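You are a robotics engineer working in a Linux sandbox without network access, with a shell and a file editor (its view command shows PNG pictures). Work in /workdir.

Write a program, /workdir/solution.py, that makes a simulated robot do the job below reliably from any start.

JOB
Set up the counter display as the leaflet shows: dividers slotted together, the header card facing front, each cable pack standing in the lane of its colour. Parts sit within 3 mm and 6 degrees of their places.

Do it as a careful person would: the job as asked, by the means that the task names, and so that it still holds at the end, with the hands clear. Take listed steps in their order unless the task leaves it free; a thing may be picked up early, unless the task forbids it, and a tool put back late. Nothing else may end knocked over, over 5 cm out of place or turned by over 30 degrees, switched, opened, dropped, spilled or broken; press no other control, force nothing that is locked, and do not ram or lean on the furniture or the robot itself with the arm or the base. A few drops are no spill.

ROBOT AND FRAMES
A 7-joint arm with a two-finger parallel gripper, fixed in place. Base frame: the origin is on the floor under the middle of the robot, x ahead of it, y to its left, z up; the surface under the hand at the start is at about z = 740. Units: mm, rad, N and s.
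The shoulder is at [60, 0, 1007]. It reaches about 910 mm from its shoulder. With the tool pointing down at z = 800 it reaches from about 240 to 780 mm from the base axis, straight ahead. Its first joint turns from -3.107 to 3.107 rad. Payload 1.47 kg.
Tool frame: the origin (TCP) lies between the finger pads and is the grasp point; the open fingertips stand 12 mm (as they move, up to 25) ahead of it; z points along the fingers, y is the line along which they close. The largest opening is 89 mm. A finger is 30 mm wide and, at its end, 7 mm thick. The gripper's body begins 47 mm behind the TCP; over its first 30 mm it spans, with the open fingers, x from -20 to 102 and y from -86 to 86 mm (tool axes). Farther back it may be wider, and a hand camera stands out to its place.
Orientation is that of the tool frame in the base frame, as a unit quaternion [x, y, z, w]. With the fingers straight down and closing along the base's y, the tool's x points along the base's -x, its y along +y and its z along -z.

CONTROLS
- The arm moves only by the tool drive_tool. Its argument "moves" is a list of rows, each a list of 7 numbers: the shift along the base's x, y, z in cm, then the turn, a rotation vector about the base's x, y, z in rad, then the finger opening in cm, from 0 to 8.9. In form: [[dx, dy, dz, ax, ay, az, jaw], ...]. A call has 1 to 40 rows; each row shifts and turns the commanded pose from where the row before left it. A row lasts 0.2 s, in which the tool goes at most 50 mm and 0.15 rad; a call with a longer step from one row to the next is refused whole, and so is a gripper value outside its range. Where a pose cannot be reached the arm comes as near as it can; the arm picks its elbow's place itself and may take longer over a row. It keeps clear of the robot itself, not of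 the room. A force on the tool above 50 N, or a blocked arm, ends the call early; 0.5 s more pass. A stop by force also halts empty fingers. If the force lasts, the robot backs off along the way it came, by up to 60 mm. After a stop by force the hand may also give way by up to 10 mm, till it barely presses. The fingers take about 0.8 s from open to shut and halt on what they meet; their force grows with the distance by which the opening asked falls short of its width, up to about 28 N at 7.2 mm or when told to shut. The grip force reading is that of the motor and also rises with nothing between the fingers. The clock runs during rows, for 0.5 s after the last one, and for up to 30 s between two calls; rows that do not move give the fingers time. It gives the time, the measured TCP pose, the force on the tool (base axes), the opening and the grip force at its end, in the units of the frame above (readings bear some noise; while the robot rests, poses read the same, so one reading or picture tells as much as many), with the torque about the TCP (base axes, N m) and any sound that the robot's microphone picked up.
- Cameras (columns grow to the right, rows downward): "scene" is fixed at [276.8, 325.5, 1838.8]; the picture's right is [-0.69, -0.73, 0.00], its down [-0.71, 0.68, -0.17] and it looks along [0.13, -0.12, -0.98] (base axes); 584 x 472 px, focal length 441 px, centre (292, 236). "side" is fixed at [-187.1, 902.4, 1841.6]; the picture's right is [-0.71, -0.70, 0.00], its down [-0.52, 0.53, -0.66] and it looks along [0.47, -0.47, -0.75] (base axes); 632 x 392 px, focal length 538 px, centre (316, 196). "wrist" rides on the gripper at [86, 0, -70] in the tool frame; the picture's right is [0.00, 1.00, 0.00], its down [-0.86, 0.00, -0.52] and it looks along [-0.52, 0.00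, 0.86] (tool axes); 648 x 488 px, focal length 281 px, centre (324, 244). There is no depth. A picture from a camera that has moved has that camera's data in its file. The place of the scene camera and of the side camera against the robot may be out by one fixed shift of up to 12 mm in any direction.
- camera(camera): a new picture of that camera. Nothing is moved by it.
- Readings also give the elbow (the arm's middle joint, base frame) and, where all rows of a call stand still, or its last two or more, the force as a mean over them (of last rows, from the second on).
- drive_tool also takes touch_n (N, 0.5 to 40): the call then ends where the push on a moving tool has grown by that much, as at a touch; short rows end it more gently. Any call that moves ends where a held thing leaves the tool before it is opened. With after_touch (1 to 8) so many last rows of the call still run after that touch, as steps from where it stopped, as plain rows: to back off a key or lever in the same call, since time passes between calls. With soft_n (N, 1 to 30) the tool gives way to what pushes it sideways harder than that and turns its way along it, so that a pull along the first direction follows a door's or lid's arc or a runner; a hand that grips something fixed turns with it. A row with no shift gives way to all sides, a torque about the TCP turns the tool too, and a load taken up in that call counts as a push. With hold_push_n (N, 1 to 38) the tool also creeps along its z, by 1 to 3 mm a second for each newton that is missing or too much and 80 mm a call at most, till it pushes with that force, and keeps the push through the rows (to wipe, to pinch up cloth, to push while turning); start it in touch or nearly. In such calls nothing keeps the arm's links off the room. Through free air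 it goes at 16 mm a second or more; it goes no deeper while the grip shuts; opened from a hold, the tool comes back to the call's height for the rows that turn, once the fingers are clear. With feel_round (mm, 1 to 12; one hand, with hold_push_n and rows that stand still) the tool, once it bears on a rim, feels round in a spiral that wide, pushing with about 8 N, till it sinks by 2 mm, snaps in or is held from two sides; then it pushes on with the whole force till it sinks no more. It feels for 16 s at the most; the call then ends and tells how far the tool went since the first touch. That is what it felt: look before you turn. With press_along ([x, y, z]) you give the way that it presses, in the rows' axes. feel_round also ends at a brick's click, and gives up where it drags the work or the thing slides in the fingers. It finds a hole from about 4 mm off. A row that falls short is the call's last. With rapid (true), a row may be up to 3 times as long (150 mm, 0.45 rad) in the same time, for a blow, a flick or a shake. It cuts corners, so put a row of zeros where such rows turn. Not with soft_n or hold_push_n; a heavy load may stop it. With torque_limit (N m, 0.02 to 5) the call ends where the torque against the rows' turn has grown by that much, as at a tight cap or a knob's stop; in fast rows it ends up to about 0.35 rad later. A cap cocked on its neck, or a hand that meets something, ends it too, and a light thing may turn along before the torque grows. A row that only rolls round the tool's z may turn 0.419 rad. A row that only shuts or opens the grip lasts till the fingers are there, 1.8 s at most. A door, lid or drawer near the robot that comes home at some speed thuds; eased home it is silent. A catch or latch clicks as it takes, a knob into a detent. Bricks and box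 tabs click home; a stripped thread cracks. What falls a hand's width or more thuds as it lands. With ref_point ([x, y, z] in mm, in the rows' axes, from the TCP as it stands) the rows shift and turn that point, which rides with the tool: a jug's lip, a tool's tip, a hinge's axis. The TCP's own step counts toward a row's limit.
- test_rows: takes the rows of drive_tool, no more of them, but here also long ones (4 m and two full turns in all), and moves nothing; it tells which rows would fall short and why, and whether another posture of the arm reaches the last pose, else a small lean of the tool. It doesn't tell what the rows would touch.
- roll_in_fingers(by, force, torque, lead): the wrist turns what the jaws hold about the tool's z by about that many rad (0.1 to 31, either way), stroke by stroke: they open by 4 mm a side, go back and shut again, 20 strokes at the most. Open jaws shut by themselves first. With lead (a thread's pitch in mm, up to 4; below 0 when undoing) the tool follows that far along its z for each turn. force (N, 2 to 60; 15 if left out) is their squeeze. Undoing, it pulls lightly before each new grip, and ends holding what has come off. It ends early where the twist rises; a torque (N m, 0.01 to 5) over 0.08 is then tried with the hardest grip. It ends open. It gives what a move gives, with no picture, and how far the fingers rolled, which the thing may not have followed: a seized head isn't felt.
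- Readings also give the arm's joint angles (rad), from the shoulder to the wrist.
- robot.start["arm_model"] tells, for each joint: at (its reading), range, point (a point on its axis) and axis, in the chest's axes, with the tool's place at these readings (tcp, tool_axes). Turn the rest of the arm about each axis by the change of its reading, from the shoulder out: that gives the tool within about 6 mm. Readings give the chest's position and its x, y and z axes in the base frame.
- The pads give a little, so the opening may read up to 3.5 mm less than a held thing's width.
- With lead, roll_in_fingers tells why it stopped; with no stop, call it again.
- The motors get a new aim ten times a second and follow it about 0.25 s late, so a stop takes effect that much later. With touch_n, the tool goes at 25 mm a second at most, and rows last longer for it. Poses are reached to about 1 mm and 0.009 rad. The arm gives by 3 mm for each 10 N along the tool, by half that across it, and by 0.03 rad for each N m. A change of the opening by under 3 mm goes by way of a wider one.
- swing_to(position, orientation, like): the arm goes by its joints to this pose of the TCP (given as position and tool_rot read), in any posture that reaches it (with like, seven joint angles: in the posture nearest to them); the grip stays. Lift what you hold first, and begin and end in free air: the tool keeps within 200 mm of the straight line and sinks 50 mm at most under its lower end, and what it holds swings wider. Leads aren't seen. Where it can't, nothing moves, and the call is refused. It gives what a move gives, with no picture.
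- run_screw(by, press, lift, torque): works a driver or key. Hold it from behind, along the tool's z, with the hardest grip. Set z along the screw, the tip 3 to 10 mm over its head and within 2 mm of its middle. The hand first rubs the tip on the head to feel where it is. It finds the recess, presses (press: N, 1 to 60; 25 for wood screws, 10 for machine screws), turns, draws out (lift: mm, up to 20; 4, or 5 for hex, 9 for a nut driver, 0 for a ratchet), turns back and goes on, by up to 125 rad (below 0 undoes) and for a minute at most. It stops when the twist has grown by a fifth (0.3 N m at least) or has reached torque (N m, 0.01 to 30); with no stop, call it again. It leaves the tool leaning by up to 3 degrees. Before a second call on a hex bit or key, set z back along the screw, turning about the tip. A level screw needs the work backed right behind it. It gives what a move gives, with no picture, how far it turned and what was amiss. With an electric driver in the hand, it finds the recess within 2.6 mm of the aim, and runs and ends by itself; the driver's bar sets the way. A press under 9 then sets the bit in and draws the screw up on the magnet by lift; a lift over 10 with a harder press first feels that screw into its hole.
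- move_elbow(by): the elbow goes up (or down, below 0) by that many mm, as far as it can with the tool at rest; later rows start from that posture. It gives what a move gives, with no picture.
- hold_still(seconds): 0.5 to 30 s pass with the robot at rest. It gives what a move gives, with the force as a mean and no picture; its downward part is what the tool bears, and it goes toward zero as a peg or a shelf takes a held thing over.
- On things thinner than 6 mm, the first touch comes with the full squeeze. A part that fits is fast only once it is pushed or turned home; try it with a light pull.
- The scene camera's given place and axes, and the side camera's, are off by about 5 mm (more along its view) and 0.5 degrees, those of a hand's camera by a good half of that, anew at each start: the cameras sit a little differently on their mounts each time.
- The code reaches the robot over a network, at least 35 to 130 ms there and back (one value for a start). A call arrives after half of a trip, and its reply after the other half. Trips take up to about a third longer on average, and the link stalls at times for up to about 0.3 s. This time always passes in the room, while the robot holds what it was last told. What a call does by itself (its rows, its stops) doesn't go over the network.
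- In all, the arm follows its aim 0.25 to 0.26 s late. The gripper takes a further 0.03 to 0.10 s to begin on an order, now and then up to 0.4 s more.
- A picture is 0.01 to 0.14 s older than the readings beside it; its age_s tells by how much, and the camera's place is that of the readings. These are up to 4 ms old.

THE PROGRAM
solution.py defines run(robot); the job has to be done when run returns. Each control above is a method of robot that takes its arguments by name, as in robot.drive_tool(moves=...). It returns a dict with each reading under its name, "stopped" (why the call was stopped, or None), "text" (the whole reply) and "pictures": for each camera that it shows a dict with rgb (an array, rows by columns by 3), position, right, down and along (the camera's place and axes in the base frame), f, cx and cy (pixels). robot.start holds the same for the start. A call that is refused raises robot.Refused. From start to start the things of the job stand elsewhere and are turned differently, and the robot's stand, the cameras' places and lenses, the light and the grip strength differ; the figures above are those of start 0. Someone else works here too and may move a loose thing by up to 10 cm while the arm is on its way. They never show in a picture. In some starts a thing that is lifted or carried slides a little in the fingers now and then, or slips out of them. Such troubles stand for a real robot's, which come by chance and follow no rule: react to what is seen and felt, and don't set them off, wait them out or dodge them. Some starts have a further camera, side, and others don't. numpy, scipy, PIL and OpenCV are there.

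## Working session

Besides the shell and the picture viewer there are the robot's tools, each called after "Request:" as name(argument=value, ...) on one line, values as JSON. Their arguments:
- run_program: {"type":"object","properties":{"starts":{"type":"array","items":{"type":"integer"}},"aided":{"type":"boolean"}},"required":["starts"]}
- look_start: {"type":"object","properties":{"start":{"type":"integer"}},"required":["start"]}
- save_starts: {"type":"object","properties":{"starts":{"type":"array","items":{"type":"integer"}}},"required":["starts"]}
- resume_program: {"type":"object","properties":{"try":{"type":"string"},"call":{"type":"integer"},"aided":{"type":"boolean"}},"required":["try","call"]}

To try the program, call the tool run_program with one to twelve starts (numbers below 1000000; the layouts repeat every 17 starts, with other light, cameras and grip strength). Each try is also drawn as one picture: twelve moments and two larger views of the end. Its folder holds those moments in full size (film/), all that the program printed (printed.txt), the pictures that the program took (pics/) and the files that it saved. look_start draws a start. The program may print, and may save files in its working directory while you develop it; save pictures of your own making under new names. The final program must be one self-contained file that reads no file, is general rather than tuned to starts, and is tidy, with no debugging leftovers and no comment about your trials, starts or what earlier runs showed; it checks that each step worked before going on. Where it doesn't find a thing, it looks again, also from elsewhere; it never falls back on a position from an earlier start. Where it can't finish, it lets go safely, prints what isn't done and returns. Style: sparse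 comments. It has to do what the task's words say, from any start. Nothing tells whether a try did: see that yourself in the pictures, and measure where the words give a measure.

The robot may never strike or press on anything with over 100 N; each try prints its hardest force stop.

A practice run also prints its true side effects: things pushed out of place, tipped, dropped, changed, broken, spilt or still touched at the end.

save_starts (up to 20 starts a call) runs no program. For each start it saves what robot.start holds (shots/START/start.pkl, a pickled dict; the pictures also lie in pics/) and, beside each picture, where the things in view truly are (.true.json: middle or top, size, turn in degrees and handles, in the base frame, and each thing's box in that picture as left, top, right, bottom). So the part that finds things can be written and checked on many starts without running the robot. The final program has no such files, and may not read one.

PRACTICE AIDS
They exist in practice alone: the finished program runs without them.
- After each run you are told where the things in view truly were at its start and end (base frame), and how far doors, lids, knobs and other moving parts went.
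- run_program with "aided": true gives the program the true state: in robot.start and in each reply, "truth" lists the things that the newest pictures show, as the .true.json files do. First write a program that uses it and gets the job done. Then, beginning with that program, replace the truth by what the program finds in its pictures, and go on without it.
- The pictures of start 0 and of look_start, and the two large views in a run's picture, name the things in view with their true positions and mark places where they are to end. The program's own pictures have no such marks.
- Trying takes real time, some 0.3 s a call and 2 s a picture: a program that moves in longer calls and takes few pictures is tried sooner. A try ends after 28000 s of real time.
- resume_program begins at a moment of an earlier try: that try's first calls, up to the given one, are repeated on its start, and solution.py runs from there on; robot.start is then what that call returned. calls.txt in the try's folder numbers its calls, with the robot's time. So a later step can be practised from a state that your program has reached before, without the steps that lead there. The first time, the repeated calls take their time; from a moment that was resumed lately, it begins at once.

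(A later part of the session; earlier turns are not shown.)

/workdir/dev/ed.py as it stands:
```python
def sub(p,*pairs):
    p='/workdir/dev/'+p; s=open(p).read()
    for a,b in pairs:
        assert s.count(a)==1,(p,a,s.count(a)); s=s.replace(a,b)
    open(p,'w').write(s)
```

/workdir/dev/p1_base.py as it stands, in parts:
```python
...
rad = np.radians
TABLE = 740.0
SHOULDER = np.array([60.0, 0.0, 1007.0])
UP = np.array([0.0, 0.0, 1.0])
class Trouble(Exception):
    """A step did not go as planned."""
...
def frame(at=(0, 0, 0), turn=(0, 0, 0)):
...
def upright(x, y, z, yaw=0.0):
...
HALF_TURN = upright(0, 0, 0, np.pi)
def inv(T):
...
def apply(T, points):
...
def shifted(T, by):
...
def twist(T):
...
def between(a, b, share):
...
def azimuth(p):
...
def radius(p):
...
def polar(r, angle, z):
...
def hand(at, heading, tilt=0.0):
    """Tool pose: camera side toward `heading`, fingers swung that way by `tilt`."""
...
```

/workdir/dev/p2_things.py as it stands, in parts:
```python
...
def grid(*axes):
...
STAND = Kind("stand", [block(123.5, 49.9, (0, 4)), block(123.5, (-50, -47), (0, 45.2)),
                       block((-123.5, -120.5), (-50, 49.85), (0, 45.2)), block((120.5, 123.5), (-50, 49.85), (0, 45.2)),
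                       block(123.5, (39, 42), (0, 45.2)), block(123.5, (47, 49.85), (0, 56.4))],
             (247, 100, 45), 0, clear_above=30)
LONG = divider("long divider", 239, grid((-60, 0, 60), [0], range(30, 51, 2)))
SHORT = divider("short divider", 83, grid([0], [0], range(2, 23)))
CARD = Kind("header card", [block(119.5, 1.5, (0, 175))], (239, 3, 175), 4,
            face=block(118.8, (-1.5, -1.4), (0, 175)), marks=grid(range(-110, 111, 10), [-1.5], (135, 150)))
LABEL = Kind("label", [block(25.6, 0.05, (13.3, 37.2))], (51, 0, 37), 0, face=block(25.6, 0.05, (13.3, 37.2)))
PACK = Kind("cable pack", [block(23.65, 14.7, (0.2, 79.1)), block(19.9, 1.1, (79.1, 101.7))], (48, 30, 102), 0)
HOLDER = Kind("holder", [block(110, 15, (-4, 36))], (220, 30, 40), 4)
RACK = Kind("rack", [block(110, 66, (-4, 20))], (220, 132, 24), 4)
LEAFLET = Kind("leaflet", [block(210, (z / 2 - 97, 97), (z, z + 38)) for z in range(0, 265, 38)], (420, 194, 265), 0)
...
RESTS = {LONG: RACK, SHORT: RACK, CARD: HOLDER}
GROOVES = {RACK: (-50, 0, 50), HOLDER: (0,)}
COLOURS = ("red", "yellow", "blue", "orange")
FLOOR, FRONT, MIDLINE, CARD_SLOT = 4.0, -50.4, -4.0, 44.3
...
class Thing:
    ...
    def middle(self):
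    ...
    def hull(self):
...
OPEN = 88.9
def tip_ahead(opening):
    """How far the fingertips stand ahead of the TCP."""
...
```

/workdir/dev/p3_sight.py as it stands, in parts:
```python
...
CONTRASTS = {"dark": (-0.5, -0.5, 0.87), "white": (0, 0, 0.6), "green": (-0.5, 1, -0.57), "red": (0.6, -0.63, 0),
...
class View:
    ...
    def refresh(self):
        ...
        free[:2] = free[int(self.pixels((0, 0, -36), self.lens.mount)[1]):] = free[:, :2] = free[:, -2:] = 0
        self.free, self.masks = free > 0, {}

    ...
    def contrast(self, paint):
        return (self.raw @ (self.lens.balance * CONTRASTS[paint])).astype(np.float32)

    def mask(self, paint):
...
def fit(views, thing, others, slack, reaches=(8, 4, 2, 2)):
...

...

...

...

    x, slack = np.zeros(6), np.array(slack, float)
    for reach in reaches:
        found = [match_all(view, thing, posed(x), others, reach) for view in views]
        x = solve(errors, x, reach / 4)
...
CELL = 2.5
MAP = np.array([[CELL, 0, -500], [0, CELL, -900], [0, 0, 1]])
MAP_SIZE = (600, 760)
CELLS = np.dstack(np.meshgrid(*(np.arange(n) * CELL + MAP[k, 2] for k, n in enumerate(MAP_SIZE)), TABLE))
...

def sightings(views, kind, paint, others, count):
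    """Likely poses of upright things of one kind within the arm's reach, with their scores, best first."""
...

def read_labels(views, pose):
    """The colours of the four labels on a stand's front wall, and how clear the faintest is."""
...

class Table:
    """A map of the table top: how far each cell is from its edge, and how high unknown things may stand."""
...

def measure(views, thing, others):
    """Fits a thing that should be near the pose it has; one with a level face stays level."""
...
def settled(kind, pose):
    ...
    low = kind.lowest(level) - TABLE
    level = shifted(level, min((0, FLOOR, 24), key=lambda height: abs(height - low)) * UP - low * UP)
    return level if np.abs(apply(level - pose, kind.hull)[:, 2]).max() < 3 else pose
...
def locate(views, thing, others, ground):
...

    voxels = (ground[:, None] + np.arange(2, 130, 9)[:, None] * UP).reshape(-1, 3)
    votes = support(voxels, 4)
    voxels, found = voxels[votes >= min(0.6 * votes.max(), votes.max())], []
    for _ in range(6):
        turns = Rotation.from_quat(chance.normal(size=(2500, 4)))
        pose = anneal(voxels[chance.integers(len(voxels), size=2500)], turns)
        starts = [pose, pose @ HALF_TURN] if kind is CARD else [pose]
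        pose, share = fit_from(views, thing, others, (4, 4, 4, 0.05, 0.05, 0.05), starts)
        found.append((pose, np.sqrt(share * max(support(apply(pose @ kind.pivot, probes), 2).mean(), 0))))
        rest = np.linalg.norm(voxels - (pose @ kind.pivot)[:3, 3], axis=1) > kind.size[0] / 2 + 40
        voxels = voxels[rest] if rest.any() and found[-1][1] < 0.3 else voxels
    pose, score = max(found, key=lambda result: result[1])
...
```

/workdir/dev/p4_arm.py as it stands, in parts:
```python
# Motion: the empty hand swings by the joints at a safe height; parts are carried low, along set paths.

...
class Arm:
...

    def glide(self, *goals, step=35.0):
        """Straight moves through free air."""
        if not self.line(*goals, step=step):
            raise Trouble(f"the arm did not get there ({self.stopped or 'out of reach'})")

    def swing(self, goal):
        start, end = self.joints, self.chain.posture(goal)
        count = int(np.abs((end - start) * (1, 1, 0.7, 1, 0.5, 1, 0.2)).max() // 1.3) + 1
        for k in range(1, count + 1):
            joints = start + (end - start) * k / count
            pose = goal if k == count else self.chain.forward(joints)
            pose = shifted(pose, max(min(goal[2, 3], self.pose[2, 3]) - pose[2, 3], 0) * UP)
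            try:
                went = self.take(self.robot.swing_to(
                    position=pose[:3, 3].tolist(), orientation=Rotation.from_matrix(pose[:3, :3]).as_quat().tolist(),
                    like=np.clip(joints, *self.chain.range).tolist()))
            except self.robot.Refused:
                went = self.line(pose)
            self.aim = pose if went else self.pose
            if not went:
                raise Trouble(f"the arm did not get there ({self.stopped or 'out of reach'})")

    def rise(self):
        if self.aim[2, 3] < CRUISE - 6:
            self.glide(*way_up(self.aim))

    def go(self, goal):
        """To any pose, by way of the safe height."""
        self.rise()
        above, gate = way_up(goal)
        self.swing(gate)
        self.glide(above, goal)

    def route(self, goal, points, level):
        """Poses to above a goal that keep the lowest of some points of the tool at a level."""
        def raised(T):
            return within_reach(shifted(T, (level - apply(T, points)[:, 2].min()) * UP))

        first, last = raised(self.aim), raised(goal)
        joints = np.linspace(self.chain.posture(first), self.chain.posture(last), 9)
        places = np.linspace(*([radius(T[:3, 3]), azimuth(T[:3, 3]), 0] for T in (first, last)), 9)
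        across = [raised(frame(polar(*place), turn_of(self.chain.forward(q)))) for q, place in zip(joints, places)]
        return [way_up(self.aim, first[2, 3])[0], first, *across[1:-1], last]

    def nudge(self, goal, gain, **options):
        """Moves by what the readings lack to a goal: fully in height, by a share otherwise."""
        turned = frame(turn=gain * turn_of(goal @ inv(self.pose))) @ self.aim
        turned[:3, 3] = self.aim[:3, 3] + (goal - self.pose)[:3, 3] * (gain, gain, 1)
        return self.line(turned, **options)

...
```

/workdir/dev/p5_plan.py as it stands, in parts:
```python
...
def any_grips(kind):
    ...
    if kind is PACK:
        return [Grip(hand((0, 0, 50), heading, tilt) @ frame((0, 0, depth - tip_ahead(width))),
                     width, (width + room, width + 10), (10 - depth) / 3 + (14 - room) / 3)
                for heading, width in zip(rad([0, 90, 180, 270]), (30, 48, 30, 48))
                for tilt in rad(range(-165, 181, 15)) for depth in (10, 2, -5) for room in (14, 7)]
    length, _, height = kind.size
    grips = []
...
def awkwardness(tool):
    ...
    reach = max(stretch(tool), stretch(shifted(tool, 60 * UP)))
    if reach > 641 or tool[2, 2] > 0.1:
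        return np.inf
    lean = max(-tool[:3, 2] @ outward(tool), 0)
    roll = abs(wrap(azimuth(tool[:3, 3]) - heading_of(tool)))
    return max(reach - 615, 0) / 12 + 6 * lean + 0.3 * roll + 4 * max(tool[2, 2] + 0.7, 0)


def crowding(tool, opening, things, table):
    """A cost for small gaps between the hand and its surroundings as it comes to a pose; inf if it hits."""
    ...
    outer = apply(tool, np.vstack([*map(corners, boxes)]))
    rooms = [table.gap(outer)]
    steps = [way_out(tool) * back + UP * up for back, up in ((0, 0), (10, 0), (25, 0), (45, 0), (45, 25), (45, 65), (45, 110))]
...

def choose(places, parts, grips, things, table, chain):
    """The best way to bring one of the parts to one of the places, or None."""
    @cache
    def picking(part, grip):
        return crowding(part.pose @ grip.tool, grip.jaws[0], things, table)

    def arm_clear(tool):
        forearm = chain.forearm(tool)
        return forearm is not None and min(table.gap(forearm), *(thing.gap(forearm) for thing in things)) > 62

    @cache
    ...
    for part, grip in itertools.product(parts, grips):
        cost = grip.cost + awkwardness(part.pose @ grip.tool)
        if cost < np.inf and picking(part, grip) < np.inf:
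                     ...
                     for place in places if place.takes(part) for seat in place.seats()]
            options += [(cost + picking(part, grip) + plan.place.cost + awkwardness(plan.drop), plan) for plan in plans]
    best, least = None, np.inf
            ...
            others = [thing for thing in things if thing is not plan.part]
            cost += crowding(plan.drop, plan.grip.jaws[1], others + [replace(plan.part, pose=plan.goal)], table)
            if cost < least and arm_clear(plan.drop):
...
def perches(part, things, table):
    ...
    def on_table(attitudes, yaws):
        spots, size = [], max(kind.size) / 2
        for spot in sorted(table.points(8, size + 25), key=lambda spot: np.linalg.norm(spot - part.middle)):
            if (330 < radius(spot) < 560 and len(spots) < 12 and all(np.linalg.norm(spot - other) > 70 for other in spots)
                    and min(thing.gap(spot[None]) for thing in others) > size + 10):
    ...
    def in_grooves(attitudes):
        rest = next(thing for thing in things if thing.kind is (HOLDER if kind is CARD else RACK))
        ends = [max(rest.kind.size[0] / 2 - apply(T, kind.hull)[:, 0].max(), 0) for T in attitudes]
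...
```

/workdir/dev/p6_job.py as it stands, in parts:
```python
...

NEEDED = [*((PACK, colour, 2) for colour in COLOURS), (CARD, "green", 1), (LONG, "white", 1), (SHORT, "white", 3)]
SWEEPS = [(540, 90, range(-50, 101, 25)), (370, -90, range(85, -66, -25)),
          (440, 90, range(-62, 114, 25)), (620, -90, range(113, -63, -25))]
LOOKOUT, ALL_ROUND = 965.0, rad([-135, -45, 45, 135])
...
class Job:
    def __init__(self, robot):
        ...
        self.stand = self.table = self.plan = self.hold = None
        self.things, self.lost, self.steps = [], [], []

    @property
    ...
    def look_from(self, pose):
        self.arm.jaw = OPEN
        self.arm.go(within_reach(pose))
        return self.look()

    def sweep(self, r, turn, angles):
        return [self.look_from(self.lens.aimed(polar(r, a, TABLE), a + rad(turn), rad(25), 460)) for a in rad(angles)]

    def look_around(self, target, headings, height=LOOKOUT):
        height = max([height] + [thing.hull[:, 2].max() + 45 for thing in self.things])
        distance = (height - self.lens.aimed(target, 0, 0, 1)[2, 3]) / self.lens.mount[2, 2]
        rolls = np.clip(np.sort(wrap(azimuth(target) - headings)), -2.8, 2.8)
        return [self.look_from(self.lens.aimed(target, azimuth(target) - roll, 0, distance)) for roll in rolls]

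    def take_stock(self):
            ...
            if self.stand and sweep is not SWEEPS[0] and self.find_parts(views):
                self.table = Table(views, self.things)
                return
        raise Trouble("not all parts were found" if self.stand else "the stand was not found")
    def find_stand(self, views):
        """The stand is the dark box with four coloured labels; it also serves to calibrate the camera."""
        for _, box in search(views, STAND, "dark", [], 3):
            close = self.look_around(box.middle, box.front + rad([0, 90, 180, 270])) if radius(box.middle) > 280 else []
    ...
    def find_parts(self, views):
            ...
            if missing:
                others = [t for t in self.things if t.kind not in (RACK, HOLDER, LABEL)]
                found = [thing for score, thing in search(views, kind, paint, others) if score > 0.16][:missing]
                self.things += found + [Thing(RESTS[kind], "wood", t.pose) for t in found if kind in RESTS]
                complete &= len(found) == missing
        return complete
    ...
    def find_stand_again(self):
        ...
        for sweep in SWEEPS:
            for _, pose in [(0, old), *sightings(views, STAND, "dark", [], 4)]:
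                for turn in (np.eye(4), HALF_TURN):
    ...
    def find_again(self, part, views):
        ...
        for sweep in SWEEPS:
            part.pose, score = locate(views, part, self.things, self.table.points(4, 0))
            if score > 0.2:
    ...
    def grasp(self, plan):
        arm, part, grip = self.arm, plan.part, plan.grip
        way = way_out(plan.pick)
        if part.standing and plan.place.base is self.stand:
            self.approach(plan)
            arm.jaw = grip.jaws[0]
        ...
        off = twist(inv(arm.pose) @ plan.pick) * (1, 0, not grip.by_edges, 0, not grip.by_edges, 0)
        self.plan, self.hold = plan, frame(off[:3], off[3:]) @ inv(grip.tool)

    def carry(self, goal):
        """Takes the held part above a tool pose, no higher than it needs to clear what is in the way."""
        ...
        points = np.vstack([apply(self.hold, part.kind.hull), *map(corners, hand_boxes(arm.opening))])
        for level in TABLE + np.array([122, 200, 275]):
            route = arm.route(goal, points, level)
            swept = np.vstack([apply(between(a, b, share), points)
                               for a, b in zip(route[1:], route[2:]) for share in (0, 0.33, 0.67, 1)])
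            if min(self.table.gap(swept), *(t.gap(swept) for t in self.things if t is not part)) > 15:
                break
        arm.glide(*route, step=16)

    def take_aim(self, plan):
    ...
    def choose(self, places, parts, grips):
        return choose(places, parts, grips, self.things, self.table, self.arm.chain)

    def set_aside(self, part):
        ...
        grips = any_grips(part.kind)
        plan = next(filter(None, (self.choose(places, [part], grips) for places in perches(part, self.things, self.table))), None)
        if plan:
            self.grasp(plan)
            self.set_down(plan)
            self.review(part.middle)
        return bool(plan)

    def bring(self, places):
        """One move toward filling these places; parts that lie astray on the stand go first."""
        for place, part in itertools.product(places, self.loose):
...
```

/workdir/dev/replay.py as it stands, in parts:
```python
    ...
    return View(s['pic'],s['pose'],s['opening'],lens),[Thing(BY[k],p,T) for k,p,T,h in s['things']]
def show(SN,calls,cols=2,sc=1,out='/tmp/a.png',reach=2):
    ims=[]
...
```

```bash
cd /workdir && python - <<'EOF'
exec(open('dev/ed.py').read())
s=open('dev/p3_sight.py').read()
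a=s.index('def sightings('); b=s.index('def read_labels(')
s=s[:a]+'''def peaks(ground, kind, others, count):
    """Poses within the arm's reach at which a kind's ground plan suits a map, with their scores, best first."""
    length, width = kind.size[0] / 2, max(kind.size[1] / 2, 2.5)
    span = np.arange(-int((length + width + 14) / CELL), int((length + width + 14) / CELL) + 1) * CELL
    u, v = np.meshgrid(span, span)
    best, yaws = np.full((2, *ground.shape), -1, np.float32)
    for yaw in np.arange(0, np.pi, min(0.2, max(5, width / 8) / length)):
        a, b = np.abs(u * np.cos(yaw) + v * np.sin(yaw)) - length, np.abs(v * np.cos(yaw) - u * np.sin(yaw)) - width
        core, sides, ends = (a < 0) & (b < 0), (a < 0) & (b > 4) & (b < 12), (b < 0) & (a > 3) & (a < 14)
        kernel = core / core.sum() - 0.6 * sides / sides.sum() - 0.4 * ends / ends.sum()
        score = cv2.filter2D(ground.astype(np.float32), -1, kernel.astype(np.float32))
        yaws[score > best] = yaw
        best = np.maximum(best, score)

    def rule_out(pose, size, along, across):
        local = np.abs(apply(inv(pose), CELLS))
        best[(local[..., 0] < size[0] / 2 + along) & (local[..., 1] < size[1] / 2 + across)] = -1

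    best[np.abs(radius(CELLS.T).T - 530) > 290 + max(width, 80)] = -1
    for other in others:
        rule_out(other.pose, other.kind.size, 10, 10)
    found = []
    while len(found) < count and best.max() > 0.12:
        at = np.unravel_index(best.argmax(), best.shape)
        found.append((float(best[at]), upright(*CELLS[at][:2], TABLE + kind.foot, yaws[at])))
        rule_out(found[-1][1], kind.size, 0.6 * length, 0.6 * width + 12)
    return found


def sightings(views, kind, paint, others):
    """Rough poses of upright things of one kind, with scores; dividers are expected along the rack's grooves."""
    if kind in (LONG, SHORT):
        spots = grid(np.linspace(-70, 70, 11) if kind is SHORT else [0], GROOVES[RACK], [0])
        return [(0.35, rack.pose @ frame(spot)) for rack in others if rack.kind is RACK for spot in spots]
    return peaks(footprints(views, kind, paint), kind, others, 4)


ON_TABLE = (6, 6, 0, 0, 0, 0.1)


def search(views, kind, paint, others):
    """The things of one kind that some views show apart from the others, with scores, surest first."""
    fitted, found = [], []
    for score, pose in sightings(views, kind, paint, others):
        if all(other.gap(pose[None, :3, 3] + 30 * UP) > 0 or other.kind in GROOVES for other in others):
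            starts = [pose, pose @ HALF_TURN] if kind is CARD else [pose]
            pose, share = fit_from(views, Thing(kind, paint, pose), others, ON_TABLE, starts)
            fitted.append((score if kind is STAND else score * share, Thing(kind, paint, pose)))
    for score, thing in sorted(fitted, key=lambda item: -item[0]):
        if all(other.gap(thing.hull) > 3 for _, other in found):
            found.append((score, thing))
    return found


'''+s[b:]
a=s.index('class Table:'); b=s.index('def measure(')
s=s[:a]+'''def bare_table(views, things):
    """Map of the table top, apart from where unknown things stand on it."""
    def disc(size):
        return cv2.getStructuringElement(cv2.MORPH_ELLIPSE, (size, size))

    bare = np.any([view.read(view.mask("table") & view.free, view.pixels(CELLS)) for view in views], axis=0)
    for thing in things:
        bare |= (np.abs(apply(inv(thing.pose), CELLS)[..., :2]) < np.array(thing.kind.size[:2]) / 2 + 12).all(-1)
    bare = cv2.morphologyEx(cv2.medianBlur(bare.astype(np.uint8), 9), cv2.MORPH_OPEN, disc(17))
    regions = cv2.connectedComponents(cv2.morphologyEx(bare, cv2.MORPH_CLOSE, disc(25)))[1]
    return regions == np.bincount(regions[regions > 0]).argmax()


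def leaflets(table, things):
    """The leaflet, if there is a patch of its size in the table's map; it leans away from the robot."""
    return [Thing(LEAFLET, "white", max(pose, pose @ HALF_TURN, key=lambda T: T[:3, 1] @ (T[:3, 3] - SHOULDER)))
            for score, pose in peaks(~table, LEAFLET, things, 1) if score > 0.4]


def table_points(table, spacing, room):
    """A grid of points on the table that keep some room to its edges."""
    inside = CELL * cv2.distanceTransform(table.astype(np.uint8), cv2.DIST_L2, 3) > room
    return CELLS[::spacing, ::spacing][inside[::spacing, ::spacing]]


'''+s[b:]
open('dev/p3_sight.py','w').write(s)
EOF
cat > /tmp/q.py <<'EOF'
exec(open('/workdir/dev/surv.py').read())
for d in ALL[int(sys.argv[1])::2]:
    V,th,T=survey(d); t0=time.time(); out=d
    for kind,paint,count in [(RACK,'wood',1),*NEEDED]:
        R=search(V,kind,paint,th); f=[t for s,t in R[:count]]; th+=f
        if kind is CARD and f: th.append(Thing(HOLDER,'wood',f[0].pose))
        nm='long divider' if kind is RACK else str(Thing(kind,paint,0))
        e=[min([np.linalg.norm(t.middle[:2]-q['centre'][:2]) for q in T if q['name']==nm],default=-1) for t in f]
        if kind is not PACK or max(e,default=9)>3 or len(f)<count or R[count-1][0]<.25: out+=f" {kind.name[:4]} {[int(100*s) for s,t in R[:count+1]]} e{max(e,default=-1):.0f}"
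    tb=bare_table(V,th); P=peaks(~tb,LEAFLET,th,2); L=[q for q in T if q['name']=='leaflet']; lf=leaflets(tb,th)
    print(out,'leaf',[int(100*s) for s,p in P],L and lf and deg6(inv(upright(*L[0]['centre'][:2],TABLE,rad(L[0]['yaw'])))@lf[0].pose)[[0,1,5]].round(),round(time.time()-t0),flush=True)
EOF
(python /tmp/q.py 0 > /tmp/o0 2>&1 &  python /tmp/q.py 1 > /tmp/o1 2>&1; wait); echo; sort /tmp/o0 /tmp/o1
```

```text
Still running in the background as job /tmp/bash_jobs.1000/aa98efbb7a84 (pid 5173).
```

```bash
cd /workdir && cat /tmp/o0 /tmp/o1 | sort
```

```text
007_start17 rack [37, 0] e1 head [3] e34 long [34, 19] e0 shor [34, 34, 33] e1 leaf [51, 30] [] 34
007_start19 rack [52] e1 head [4] e48 long [33, 19] e0 shor [33, 32, 31] e1 leaf [55, 30] [] 34
007_start20 rack [44, 0] e0 head [16] e1 long [34, 21] e0 shor [33, 32, 32] e1 leaf [58, 49] [] 35
007_start22 rack [40, 4] e1 head [17] e1 long [33, 19] e0 shor [34, 31, 29] e1 leaf [49, 47] [] 36
007_start24 rack [44, 3] e0 head [1] e40 long [33, 18] e1 shor [33, 32, 32] e1 leaf [49, 30] [-15.   2.  -1.] 37
007_start25 rack [58] e0 head [] e-1 long [34, 19] e1 shor [34, 33, 33] e1 leaf [51, 30] [1. 2. 1.] 32
007_start27 rack [53] e2 head [17] e1 long [34, 20] e2 shor [35, 33, 33] e2 leaf [54, 49] [ 3.  3. -1.] 37
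007_start30 rack [61, 0] e0 head [2] e75 long [33, 19] e1 shor [33, 33, 32] e1 leaf [55, 30] [ 3.  3. -1.] 33
007_start33 rack [36, 4] e2 head [19] e1 long [34, 20] e1 shor [35, 34, 33] e1 leaf [50, 49] [1. 1. 2.] 37
012_start34 rack [45] e0 head [33] e1 long [33, 20] e1 shor [33, 33, 32] e1 leaf [51, 30] [] 56
012_start43 rack [53] e0 head [36] e1 long [33, 20] e1 shor [33, 32, 31] e1 leaf [66, 30] [1. 5. 0.] 57
012_start44 rack [45] e0 head [37] e0 long [34, 20] e1 shor [35, 34, 34] e1 leaf [55, 49] [-0.  2. -1.] 53
012_start49 rack [37] e0 head [32] e0 long [33, 20] e0 shor [34, 33, 29] e1 leaf [55, 49] [] 51
013_start19 rack [50] e1 head [23, 0] e1 long [33, 20] e1 shor [34, 33, 31] e1 leaf [56, 31] [-1.  3. -1.] 49
013_start28 rack [45] e0 head [31] e1 long [33, 19] e1 shor [34, 34, 33] e1 leaf [41, 31] [] 46
013_start33 rack [39, 0] e0 head [28] e1 long [29, 19] e0 shor [32, 32, 25] e2 leaf [54, 49] [-0. -0.  2.] 46
013_start34 rack [42, 0] e0 head [25] e1 long [33, 19] e1 shor [33, 33, 33] e1 leaf [52, 30] [-0.  2.  1.] 52
013_start37 rack [45, 0] e0 head [18, 0] e1 long [34, 23] e1 shor [33, 33, 32] e1 leaf [58, 49] [-1.  3.  1.] 51
013_start44 rack [49] e0 head [28] e1 long [34, 22] e1 shor [34, 34, 34] e1 leaf [56, 49] [-0.  2. -1.] 50
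013_start49 rack [38] e1 head [32] e1 long [32, 20] e0 shor [32, 32, 31] e2 leaf [54, 49] [2. 2. 1.] 55
014_start19 rack [46] e1 head [26] e1 long [33, 20] e1 shor [33, 31, 31] e1 leaf [56, 30] [-1.  3. -1.] 55
014_start23 rack [34] e1 head [32] e1 long [30, 18] e0 shor [32, 31, 25] e1 leaf [49, 36] [] 53
014_start33 rack [35, 0] e2 head [34] e1 long [34, 21] e1 shor [33, 33, 33] e1 leaf [54, 49] [-0. -0.  2.] 58
014_start34 rack [43, 0] e1 head [19] e1 long [33, 19] e0 shor [34, 34, 32] e1 leaf [51, 30] [-0.  2.  1.] 58
```

```bash
cd /workdir && kill -- -$(cat /tmp/bash_jobs.1000/aa98efbb7a84/pid) 2>/dev/null; python - <<'EOF'
exec(open('dev/ed.py').read())
sub('p3_sight.py',
('''    return [Thing(LEAFLET, "white", max(pose, pose @ HALF_TURN, key=lambda T: T[:3, 1] @ (T[:3, 3] - SHOULDER)))
            for score, pose in peaks(~table, LEAFLET, things, 1) if score > 0.4]
''','''    rim = cv2.convexHull(CELLS[table][:, :2].astype(np.float32))
    return [Thing(LEAFLET, "white", max(pose, pose @ HALF_TURN, key=lambda T: T[:3, 1] @ (T[:3, 3] - SHOULDER)))
            for score, pose in peaks(~table, LEAFLET, things, 3)
            if score > 0.38 and cv2.pointPolygonTest(rim, pose[:2, 3], True) > -30]
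'''),
('''        return (self.raw @ (self.lens.balance * CONTRASTS[paint])).astype(np.float32)
''','''        if paint not in self.contrasts:
            self.contrasts[paint] = (self.raw @ (self.lens.balance * CONTRASTS[paint])).astype(np.float32)
        return self.contrasts[paint]
'''),
('''self.free, self.masks = free > 0, {}''','''self.free, self.masks, self.contrasts = free > 0, {}, {}'''),
('''    x, slack = np.zeros(6), np.array(slack, float)
''','''    x, slack = np.zeros(6), np.array(slack, float)
    views = [view for view in views if view.read(view.free, view.pixels(thing.hull)).any()] or views[:1]
'''),
('''(0, FLOOR, 24), key''','''(0, FLOOR, 24, 40), key'''),
('''    voxels, found = voxels[votes >= min(0.6 * votes.max(), votes.max())], []
    for _ in range(6):
        turns = Rotation.from_quat(chance.normal(size=(2500, 4)))
        pose = anneal(voxels[chance.integers(len(voxels), size=2500)], turns)
        starts = [pose, pose @ HALF_TURN] if kind is CARD else [pose]
        pose, share = fit_from(views, thing, others, (4, 4, 4, 0.05, 0.05, 0.05), starts)
        found.append((pose, np.sqrt(share * max(support(apply(pose @ kind.pivot, probes), 2).mean(), 0))))
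        rest = np.linalg.norm(voxels - (pose @ kind.pivot)[:3, 3], axis=1) > kind.size[0] / 2 + 40
''','''    voxels, found = voxels[votes >= min(0.6 * votes.max(), votes.max())], [judged(thing.pose)]
    for _ in range(6):
        turns = Rotation.from_quat(chance.normal(size=(2500, 4)))
        found.append(judged(anneal(voxels[chance.integers(len(voxels), size=2500)], turns)))
        rest = np.linalg.norm(voxels - (found[-1][0] @ kind.pivot)[:3, 3], axis=1) > kind.size[0] / 2 + 40
'''),
('''    voxels = (ground[:, None]''','''    def judged(pose):
        starts = [pose, pose @ HALF_TURN] if kind is CARD else [pose]
        pose, share = fit_from(views, thing, others, (4, 4, 4, 0.05, 0.05, 0.05), starts)
        return pose, np.sqrt(share * max(support(apply(pose @ kind.pivot, probes), 2).mean(), 0))

    voxels = (ground[:, None]'''))

s=open('dev/p4_arm.py').read()
a=s.index('    def glide('); b=s.index('    def nudge(')
s=s[:a]+'''    def glide(self, *goals, step=35.0):
        """Straight moves through free air; where the joints run out high up, it swings the rest."""
        if not self.line(*goals, step=step):
            if self.stopped or self.pose[2, 3] < TABLE + 220:
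                raise Trouble(f"the arm did not get there ({self.stopped or 'out of reach'})")
            self.swing(self.hops(goals[-1], 0.3))

    def hops(self, goal, stride, settle=None):
        """Poses with postures along the joints' way to a goal; `settle` sets the height of those between."""
        def not_lower(T):
            return shifted(T, max(min(goal[2, 3], self.pose[2, 3]) - T[2, 3], 0) * UP)

        end = self.chain.posture(goal)
        count = int(np.abs((end - self.joints) * (1, 1, 0.7, 1, 0.5, 1, 0.22)).max() // stride) + 1
        passed = np.linspace(self.joints, end, count + 1)[1:-1]
        return [((settle or not_lower)(self.chain.forward(joints)), joints) for joints in passed] + [(goal, end)]

    def swing(self, hops):
        for pose, joints in hops:
            try:
                went = self.take(self.robot.swing_to(
                    position=pose[:3, 3].tolist(), orientation=Rotation.from_matrix(pose[:3, :3]).as_quat().tolist(),
                    like=np.clip(joints, *self.chain.range).tolist()))
            except self.robot.Refused:
                went = self.line(pose)
            self.aim = pose if went else self.pose
            if not went:
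                raise Trouble(f"the arm did not get there ({self.stopped or 'out of reach'})")

    def rise(self):
        if self.aim[2, 3] < CRUISE - 6:
            self.glide(*way_up(self.aim))

    def go(self, goal):
        """To any pose, by way of the safe height."""
        self.rise()
        above, gate = way_up(goal)
        self.swing(self.hops(gate, 1.3))
        self.glide(above, goal)

'''+s[b:]
open('dev/p4_arm.py','w').write(s)
sub('p4_arm.py',('''# Motion: the empty hand swings by the joints at a safe height; parts are carried low, along set paths.''',
'''# Motion: the empty hand swings by the joints at a safe height; parts are carried low, in short hops.'''))

sub('p5_plan.py',
('''        return [Grip(hand((0, 0, 50), heading, tilt) @ frame((0, 0, depth - tip_ahead(width))),
                     width, (width + room, width + 10), (10 - depth) / 3 + (14 - room) / 3)
                for heading, width in zip(rad([0, 90, 180, 270]), (30, 48, 30, 48))
                for tilt in rad(range(-165, 181, 15)) for depth in (10, 2, -5) for room in (14, 7)]
''','''        return [Grip(hand((0, 0, height), heading, tilt) @ frame((0, 0, depth - tip_ahead(width))),
                     width, (width + room, width + 10), (10 - depth) / 3 + (14 - room) / 3 + abs(height - 50) / 8)
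                for heading, width in zip(rad([0, 90, 180, 270]), (30, 48, 30, 48))
                for tilt in rad(range(-165, 181, 15))
                for height, depth, room in grid((50, 70, 28, 8), (10, 2, -5), (14, 7))]
'''),
('''    if reach > 641 or tool[2, 2] > 0.1:
''','''    if reach > 641 or tool[2, 2] > 0.1 or np.linalg.norm(apply(tool, (0, 0, -247)) - SHOULDER) < 225:
'''),
('''    return max(reach - 615, 0) / 12 + 6 * lean''','''    return max(reach - 615, 0) / 12 + cramp(tool) / 15 + 6 * lean'''),
('''def crowding(tool, opening, things, table):''','''def crowding(tool, opening, things):'''),
('''    rooms = [table.gap(outer)]''','''    rooms = [outer[:, 2].min() - TABLE]'''),
('''def choose(places, parts, grips, things, table, chain):
    """The best way to bring one of the parts to one of the places, or None."""
    @cache
    def picking(part, grip):
        return crowding(part.pose @ grip.tool, grip.jaws[0], things, table)

    def arm_clear(tool):
        forearm = chain.forearm(tool)
        return forearm is not None and min(table.gap(forearm), *(thing.gap(forearm) for thing in things)) > 62
''','''def choose(places, parts, grips, things, chain, failed):
    """The best way to bring one of the parts to one of the places, or None; it shuns tool poses that failed."""
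    def unease(tool):
        errors = [twist(inv(pose) @ tool) / (12, 12, 12, 0.3, 0.3, 0.3) for pose in failed]
        return awkwardness(tool) + sum(6 * np.exp(-error @ error) for error in errors)

    @cache
    def picking(part, grip):
        return crowding(part.pose @ grip.tool, grip.jaws[0], things)

    def arm_clear(tool):
        forearm = chain.forearm(tool)
        return forearm is not None and min(forearm[:, 2].min() - TABLE, *(t.gap(forearm) for t in things)) > 62
'''),
('''grip.cost + awkwardness(part.pose @ grip.tool)''','''grip.cost + unease(part.pose @ grip.tool)'''),
('''plan.place.cost + awkwardness(plan.drop), plan)''','''plan.place.cost + unease(plan.drop), plan)'''),
('''[replace(plan.part, pose=plan.goal)], table)''','''[replace(plan.part, pose=plan.goal)])'''),
('''sorted(table.points(8, size + 25), key''','''sorted(table_points(table, 8, size + 25), key'''),
('''330 < radius(spot) < 560 and len(spots) < 12''','''330 < radius(spot) < 660 and len(spots) < 16'''),
('''thing.kind is (HOLDER if kind is CARD else RACK))''','''thing.kind is RESTS[kind])'''))

sub('p6_job.py',
('''NEEDED = [*((PACK, colour, 2) for colour in COLOURS), (CARD, "green", 1), (LONG, "white", 1), (SHORT, "white", 3)]''',
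'''NEEDED = [(RACK, "wood", 1), (LONG, "white", 1), (SHORT, "white", 3), (CARD, "green", 1),
          *((PACK, colour, 2) for colour in COLOURS)]'''),
('''(440, 90, range(-62, 114, 25)), (620, -90, range(113, -63, -25))]''','''(440, 90, range(-62, 100, 25)), (620, -90, range(88, -63, -25))]'''),
('''        self.things, self.lost, self.steps = [], [], []
''','''        self.things, self.lost, self.steps, self.failed = [], [], [], []
'''),
('''    def sweep(self, r, turn, angles):
        return [self.look_from(self.lens.aimed(polar(r, a, TABLE), a + rad(turn), rad(25), 460)) for a in rad(angles)]
''','''    def tour(self, poses):
        """Views from those of some poses that the arm gets to."""
        views = []
        for pose in poses:
            with suppress(Trouble):
                views.append(self.look_from(pose))
        return views or [self.look()]

    def sweep(self, r, turn, angles):
        return self.tour(self.lens.aimed(polar(r, a, TABLE), a + rad(turn), rad(25), 460) for a in rad(angles))
'''),
('''        height = max([height] + [thing.hull[:, 2].max() + 45 for thing in self.things])
''','''        height = max([height] + [thing.hull[:, 2].max() + 45 for thing in self.things
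                                 if thing.gap(target[None]) < (60 if thing.kind is LEAFLET else np.inf)])
'''),
('''        return [self.look_from(self.lens.aimed(target, azimuth(target) - roll, 0, distance)) for roll in rolls]''',
'''        return self.tour(self.lens.aimed(target, azimuth(target) - roll, 0, distance) for roll in rolls)'''),
('''                self.table = Table(views, self.things)
''','''                self.table = bare_table(views, self.things)
                self.things += leaflets(self.table, self.things)
'''),
('''search(views, STAND, "dark", [], 3):''','''search(views, STAND, "dark", []):'''),
('''                others = [t for t in self.things if t.kind not in (RACK, HOLDER, LABEL)]
                found = [thing for score, thing in search(views, kind, paint, others) if score > 0.16][:missing]
                self.things += found + [Thing(RESTS[kind], "wood", t.pose) for t in found if kind in RESTS]
''','''                found = [thing for score, thing in search(views, kind, paint, self.things) if score > 0.13][:missing]
                self.things += found + [Thing(HOLDER, "wood", card.pose) for card in found if kind is CARD]
'''),
('''*sightings(views, STAND, "dark", [], 4)]''','''*sightings(views, STAND, "dark", [])]'''),
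('''self.table.points(4, 0))''','''table_points(self.table, 4, 0))'''),
('''        way = way_out(plan.pick)
        if part.standing''','''        way = way_out(plan.pick)
        self.failed.append(plan.pick)
        if part.standing'''),
('''        self.plan, self.hold = plan, frame(off[:3], off[3:]) @ inv(grip.tool)
''','''        self.plan, self.hold = plan, frame(off[:3], off[3:]) @ inv(grip.tool)
        self.failed.pop()
'''),
('''        for level in TABLE + np.array([122, 200, 275]):
            route = arm.route(goal, points, level)
            swept = np.vstack([apply(between(a, b, share), points)
                               for a, b in zip(route[1:], route[2:]) for share in (0, 0.33, 0.67, 1)])
            if min(self.table.gap(swept), *(t.gap(swept) for t in self.things if t is not part)) > 15:
                break
        arm.glide(*route, step=16)
''','''
        def raised(T):
            return within_reach(shifted(T, (level - apply(T, points)[:, 2].min()) * UP))

        for level in TABLE + np.array([80, 130, 205, 285]):
            first, hops = raised(arm.aim), arm.hops(raised(goal), 0.3, raised)
            route = [first] + [pose for pose, _ in hops]
            swept = np.vstack([apply(between(a, b, share), points)
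                               for a, b in zip(route, route[1:]) for share in (0, 0.25, 0.5, 0.75, 1)])
            if min(thing.gap(swept) for thing in self.things if thing is not part) > 18:
                break
        arm.glide(way_up(arm.aim, first[2, 3])[0], first, step=16)
        arm.swing(hops)
'''),
('''        return choose(places, parts, grips, self.things, self.table, self.arm.chain)''',
'''        return choose(places, parts, grips, self.things, self.arm.chain, self.failed)'''),
('''            self.grasp(plan)
            self.set_down(plan)
            self.review(part.middle)
''','''            self.grasp(plan)
            self.failed.append(plan.drop)
            self.set_down(plan)
            self.failed.pop()
            self.review(part.middle)
'''))
EOF
grep -n "Table\|table\b" dev/p5_plan.py dev/p6_job.py | cut -c1-140
```

```text
dev/p5_plan.py:5:    """Where a part is to go: in the frame of the stand or of a rest, or, with no base, on the table."""
dev/p5_plan.py:177:def perches(part, things, table):
dev/p5_plan.py:193:    def on_table(attitudes, yaws):
dev/p5_plan.py:195:        for spot in sorted(table_points(table, 8, size + 25), key=lambda spot: np.linalg.norm(spot - part.middle)):
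dev/p5_plan.py:209:        yield on_table([np.eye(4)], rad(range(0, 180, 30)))
dev/p5_plan.py:210:        yield on_table([flat, on_side], rad([-45, 0, 45]))
dev/p5_plan.py:214:        yield on_table([flat], rad([-45, 0, 45, 90]))
dev/p6_job.py:16:        self.stand = self.table = self.plan = self.hold = None
dev/p6_job.py:62:        """Sweeps the table till the stand and all parts are found."""
dev/p6_job.py:70:                self.table = bare_table(views, self.things)
dev/p6_job.py:71:                self.things += leaflets(self.table, self.things)
dev/p6_job.py:125:            part.pose, score = locate(views, part, self.things, table_points(self.table, 4, 0))
dev/p6_job.py:278:        plan = next(filter(None, (self.choose(places, [part], grips) for places in perches(part, self.things, self.table))
```

```bash
cd /workdir && python - <<'EOF'
exec(open('dev/ed.py').read())
sub('p6_job.py',
('''        height = max([height] + [thing.hull[:, 2].max() + 45 for thing in self.things
                                 if thing.gap(target[None]) < (60 if thing.kind is LEAFLET else np.inf)])
''',''),
('''        self.arm.jaw = OPEN
        self.arm.go(within_reach(pose))
''','''        while crowding(within_reach(pose), OPEN, self.things) == np.inf:
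            pose = shifted(pose, 30 * UP)
        self.arm.jaw = OPEN
        self.arm.go(within_reach(pose))
'''),
('''        plan = next(filter(None, (self.choose(places, [part], grips) for places in perches(part, self.things, self.table))), None)
        if plan:
            self.grasp(plan)
            self.failed.append(plan.drop)
            self.set_down(plan)
            self.failed.pop()
            self.review(part.middle)
        return bool(plan)
''','''        for places in perches(part, self.things, self.table):
            if plan := self.choose(places, [part], grips):
                self.grasp(plan)
                self.failed.append(plan.drop)
                self.set_down(plan)
                self.failed.pop()
                self.review(part.middle)
                return True
        return False
'''))
EOF
cat > dev/t8.py <<'EOF'
"""offline planner on a recorded layout: scene(d) -> things, table, chain"""
exec(open('/workdir/dev/surv.py').read())
def scene(d):
    c=f'/tmp/sc_{d}.pkl'
    if not os.path.exists(c):
        V,th,T=survey(d); start=record(d)[0]
        for kind,paint,count in NEEDED:
            f=[t for s,t in search(V,kind,paint,th)[:count]]; th+=f
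            if kind is CARD: th.append(Thing(HOLDER,'wood',f[0].pose))
        tb=bare_table(V,th); th+=leaflets(tb,th)
        pickle.dump(([(t.kind.name,t.paint,t.pose) for t in th],tb,{k:v for k,v in start.items() if k!='pictures'}),open(c,'wb'))
    th,tb,start=pickle.load(open(c,'rb')); th=[Thing(BY[k],p,T) for k,p,T in th]; th[0].riders=th[1:5]
    return th,tb,Chain(start,frame(start['position'],Rotation.from_quat(start['tool_rot']).as_rotvec()))
def tilt(T): return round(np.degrees(np.arccos(-T[2,2])))
def aside(part,th,table,chain):
    for i,pl in enumerate(perches(part,th,table)):
        p=choose(pl,[part],any_grips(part.kind),th,chain,[])
        if p: a=tilt(p.pick); part.pose=p.goal; return f' [aside{i} w{p.grip.width} {a}>{tilt(p.drop)}]'
if __name__=='__main__':
  for d in sys.argv[1:]:
    t0=time.time(); th,table,chain=scene(d); out=f"{d} {round(time.time()-t0)}s leaf{sum(t.kind is LEAFLET for t in th)}"; t0=time.time(); placed=[]
    for step in steps(th[0],COLOURS):
        todo=list(step)
        while todo:
            parts=[t for t in th if t not in placed and any(p.takes(t) for p in todo)]
            p=choose(todo,parts,top_grips(todo[0].kind),th,chain,[])
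            if not p:
                r=aside(parts[0],th,table,chain); out+=r or ' FAIL'
                if not r or out.count('aside')>3: todo.pop()
                continue
            out+=f' {str(p.part)[0]}{tilt(p.pick)}/{round(cramp(p.pick))}'; p.part.pose=p.goal; placed.append(p.part); todo.remove(p.place)
    print(out,round(time.time()-t0),flush=True)
EOF
(timeout 550 python dev/t8.py 014_start23 014_start19 014_start33 013_start28 013_start49 > /tmp/o0 2>&1 & timeout 550 python dev/t8.py 014_start34 014_start37 014_start44 012_start43 > /tmp/o1 2>&1; wait); cat /tmp/o0 /tmp/o1
```

```text
014_start23 35s leaf0 l30/0 s10/0 s35/0 [aside0 w3 60>60] s20/0 h20/0 b11/0 r11/0 o11/0 y11/0 o11/0 r11/0 b11/0 y11/0 40
014_start19 44s leaf1 l15/0 s10/0 s10/0 s15/0 h10/0 b11/0 r11/0 o11/0 y11/0 y11/0 o11/6 r11/0 b20/0 37
014_start33 41s leaf1 l20/0 s10/0 s20/0 s35/0 h10/0 b11/0 r11/0 o11/0 y11/0 b11/0 r11/0 o11/0 y11/0 37
013_start28 40s leaf1 l35/0 s10/0 s35/0 s60/0 h10/0 b11/0 r11/0 o11/0 y11/0 b11/0 r11/0 o11/0 y11/0 37
013_start49 36s leaf1 l20/0 s10/0 s20/0 s35/0 h10/0 y11/0 o11/0 r11/0 b11/0 r11/0 o11/0 y11/0 b11/0 28
014_start34 41s leaf1 l15/0 s10/0 s20/0 s20/0 h10/0 y11/0 o11/0 r11/0 b11/0 y11/0 o11/3 r11/17 b11/0 44
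014_start37 40s leaf1 l20/0 s10/0 s20/0 s25/0 h10/0 b11/0 r11/0 o11/0 y11/0 o11/0 r11/0 y11/5 b11/0 40
014_start44 37s leaf1 l15/0 s10/0 s10/0 s10/0 h10/0 b11/0 r11/0 o11/0 y11/0 y11/0 o11/0 r11/0 b11/0 41
012_start43 41s leaf1 l15/0 s10/0 s10/0 s10/0 h10/0 b11/0 r11/0 o11/0 y11/0 b11/0 r11/0 o11/0 y11/0 42
```

```bash
cd /workdir && python - <<'EOF'
exec(open('dev/ed.py').read())
sub('p3_sight.py',
('''> 290 + max(width, 80)] = -1''','''> (500 if kind is LEAFLET else 370)] = -1'''),
('''MAP = np.array([[CELL, 0, -500], [0, CELL, -900], [0, 0, 1]])
MAP_SIZE = (600, 760)''','''MAP = np.array([[CELL, 0, -400], [0, CELL, -850], [0, 0, 1]])
MAP_SIZE = (600, 800)'''))
EOF
rm /tmp/sc_*; cat > /tmp/q.py <<'EOF'
exec(open('/workdir/dev/t8.py').read().split("if __name__")[0])
d=sys.argv[1]
th,table,chain=scene(d); print(d,[t.pose[:2,3] for t in th if t.kind is LEAFLET],peaks(~table,LEAFLET,th[:-1],3)[0][0],[q['centre'] for q in survey(d)[2] if q['name']=='leaflet'])
if d=='014_start37':
    SN=replay(d); V=[state(SN[k])[0] for k in (137,141,145,149)]; t=state(SN[149])[1]; t=[x for x in t if x.kind not in (RACK,HOLDER)]+[x for x in th if x.kind in (RACK,HOLDER,LEAFLET)]
    t0=time.time(); p,s=locate(V,Thing(SHORT,'white',upright(100,500,744)),t,table_points(table,4,0)); print(p[:3,3],p[2,:3],s,time.time()-t0)
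if d=='014_start33':
    SN=replay(d)
    for c in (314,330,375,391):
        V=[state(SN[k])[0] for k in sorted(SN) if k<=c][-4:]; t=state(SN[near(SN,c)])[1]; t=[x for x in t if x.kind not in (RACK,HOLDER) and x.pose[2,2]>.9]+[x for x in th if x.kind in (RACK,HOLDER,LEAFLET)]
        t0=time.time(); p,s=locate(V,Thing(PACK,'blue',upright(100,500,744)),t,table_points(table,4,0)); print((p@PACK.pivot)[:3,3],p[2,:3],s,time.time()-t0,[(q['centre'],q['tilt'],q['yaw'],q['size']) for q in SN[near(SN,c)]['truth'] if q['name']=='blue cable pack' and q['tilt']>5])
    f=Thing(PACK,'blue',p); mont([around(v,f.middle,(160,130),2,[f]) for v in V],'/tmp/a.png',4,1)
EOF
(python /tmp/q.py 014_start23; python /tmp/q.py 014_start37) > /tmp/o0 2>&1 & python /tmp/q.py 014_start33 > /tmp/o1 2>&1; wait; cat /tmp/o0 /tmp/o1
```

```text
014_start23 [array([372.5, 920. ])] 0.6401060223579407 []
014_start37 [array([327.5, 847.5])] 0.5822625160217285 [[323.0, 845.0, 873.0]]
[159.54 263.53 785.21] [-0.92 -0.1   0.37] 0.48185056261024256 4.5822577476501465
014_start33 [array([377.5, 735. ])] 0.5466061234474182 [[378.0, 735.0, 873.0]]
[510.03 366.79 766.84] [0.91 0.4  0.06] 0.5310041048213533 6.035494565963745 [([511.0, 365.0, 769.0], 73, -84.0, [48.0, 30.0, 102.0])]
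[508.59 368.01 773.65] [ 0.92 -0.23  0.32] 0.5964006785132329 5.475709915161133 [([511.0, 365.0, 769.0], 73, -84.0, [48.0, 30.0, 102.0])]
[508.94 369.1  777.47] [ 0.92 -0.36  0.16] 0.4733758082358265 5.06534481048584 [([511.0, 365.0, 769.0], 73, -84.0, [48.0, 30.0, 102.0])]
[510.99 364.58 769.36] [-0.02 -0.96  0.3 ] 0.8911799046049185 5.3256752490997314 [([511.0, 365.0, 769.0], 73, -84.0, [48.0, 30.0, 102.0])]
```

View /tmp/a.png

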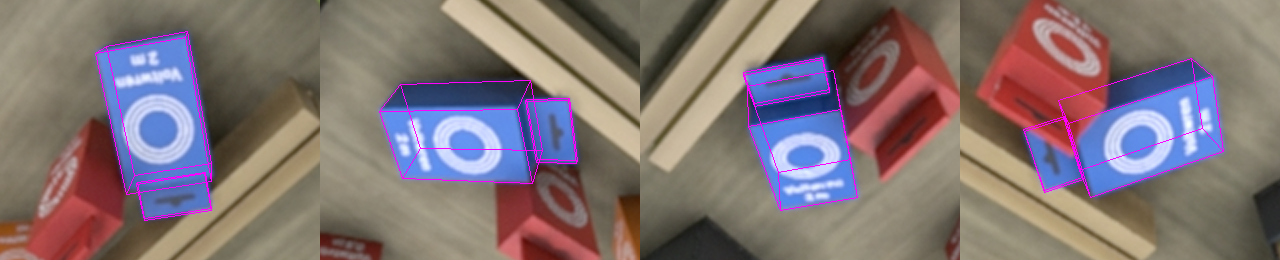

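```bash
cd /workdir && cat > dev/t10.py <<'EOF'
"""locate benchmark: cases (run, last call, kind name, paint, true centre)"""
exec(open('/workdir/dev/t8.py').read().split("if __name__")[0])
def case(d,c,kind,paint,centre,n=4):
    th,table,chain=scene(d); SN=replay(d); V=[state(SN[k])[0] for k in sorted(SN) if k<=c][-n:]
    t=state(SN[near(SN,c)])[1]
    if d<'015': t=[x for x in t if x.kind not in (RACK,HOLDER)]+[x for x in th if x.kind in (RACK,HOLDER,LEAFLET)]
    t=[x for x in t if not (x.kind is kind and x.paint==paint and np.linalg.norm(x.middle-centre)<25)]
    return V,Thing(kind,paint,upright(100,-500,744)),t,table_points(table,4,0)
CASES=[('014_start37',149,SHORT,'white',(-21,742,770)),('014_start37',165,SHORT,'white',(92,771,770)),('014_start37',149,SHORT,'white',(92,771,770)),
('014_start33',314,PACK,'blue',(511,365,769)),('014_start33',330,PACK,'blue',(511,365,769)),('014_start33',375,PACK,'blue',(511,365,769)),('014_start33',563,PACK,'blue',(495,368,755)),
('014_start19',403,PACK,'yellow',(485,102,790)),('014_start19',403,PACK,'blue',(550,87,755))]
if __name__=='__main__':
  for cs in CASES[int(sys.argv[1])::2]:
    V,t,th,g=case(*cs); t0=time.time(); p,s=locate(V,t,th,g); f=replace(t,pose=p)
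    print(cs[:2],str(f),(f.middle-cs[4]).round(1),p[2,:3],round(s,2),round(time.time()-t0),flush=True)
EOF
cat > /tmp/q.py <<'EOF'
exec(open('/workdir/dev/t10.py').read().split("if __name__")[0])
V,t,th,g=case(*CASES[0]); ims=[]
for v in V:
    dist,hid=clues(v,t,th); im=(v.raw*.6).astype(np.uint8); im[hid,2]=160; im[dist==0]=(255,0,0); ims.append(im)
mont(ims,'/tmp/a.png',2,.8)
EOF
python /tmp/q.py
```

```text
Traceback (most recent call last):
  File "/tmp/q.py", line 1, in <module>
    exec(open('/workdir/dev/t10.py').read().split("if __name__")[0])
    ~~~~^^^^^^^^^^^^^^^^^^^^^^^^^^^^^^^^^^^^^^^^^^^^^^^^^^^^^^^^^^^^
  File "<string>", line 2
    exec(open('/workdir/dev/t8.py').read().split("
                                                 ^
SyntaxError: unterminated string literal (detected at line 2)
```

View /tmp/a.png

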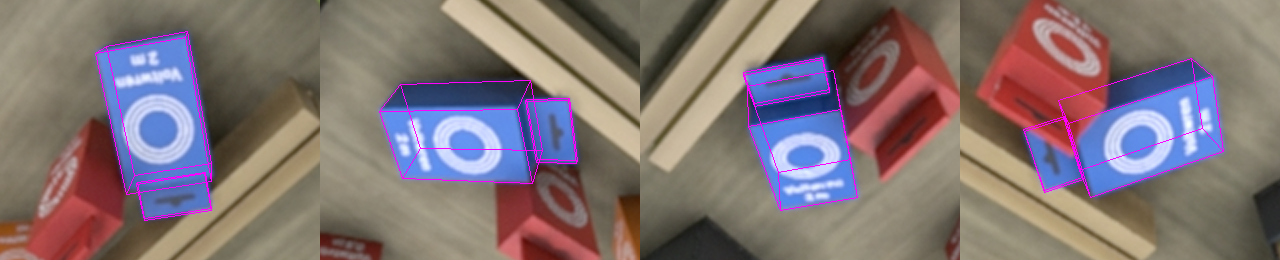

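```bash
cd /workdir && python - <<'EOF'
s=open('dev/t8.py').read(); a,b=s.split("if __name__"); open('dev/lib8.py','w').write(a); open('dev/t8.py','w').write("exec(open('/workdir/dev/lib8.py').read())\nif __name__"+b)
s=open('dev/t10.py').read().replace("""exec(open('/workdir/dev/t8.py').read().split("if __name__")[0])""","exec(open('/workdir/dev/lib8.py').read())"); a,b=s.split("if __name__"); open('dev/lib10.py','w').write(a); open('dev/t10.py','w').write("exec(open('/workdir/dev/lib10.py').read())\nif __name__"+b)
EOF
sed -i "1s/.*/exec(open('\/workdir\/dev\/lib10.py').read())/" /tmp/q.py; python /tmp/q.py
```

```text
(no output)
```

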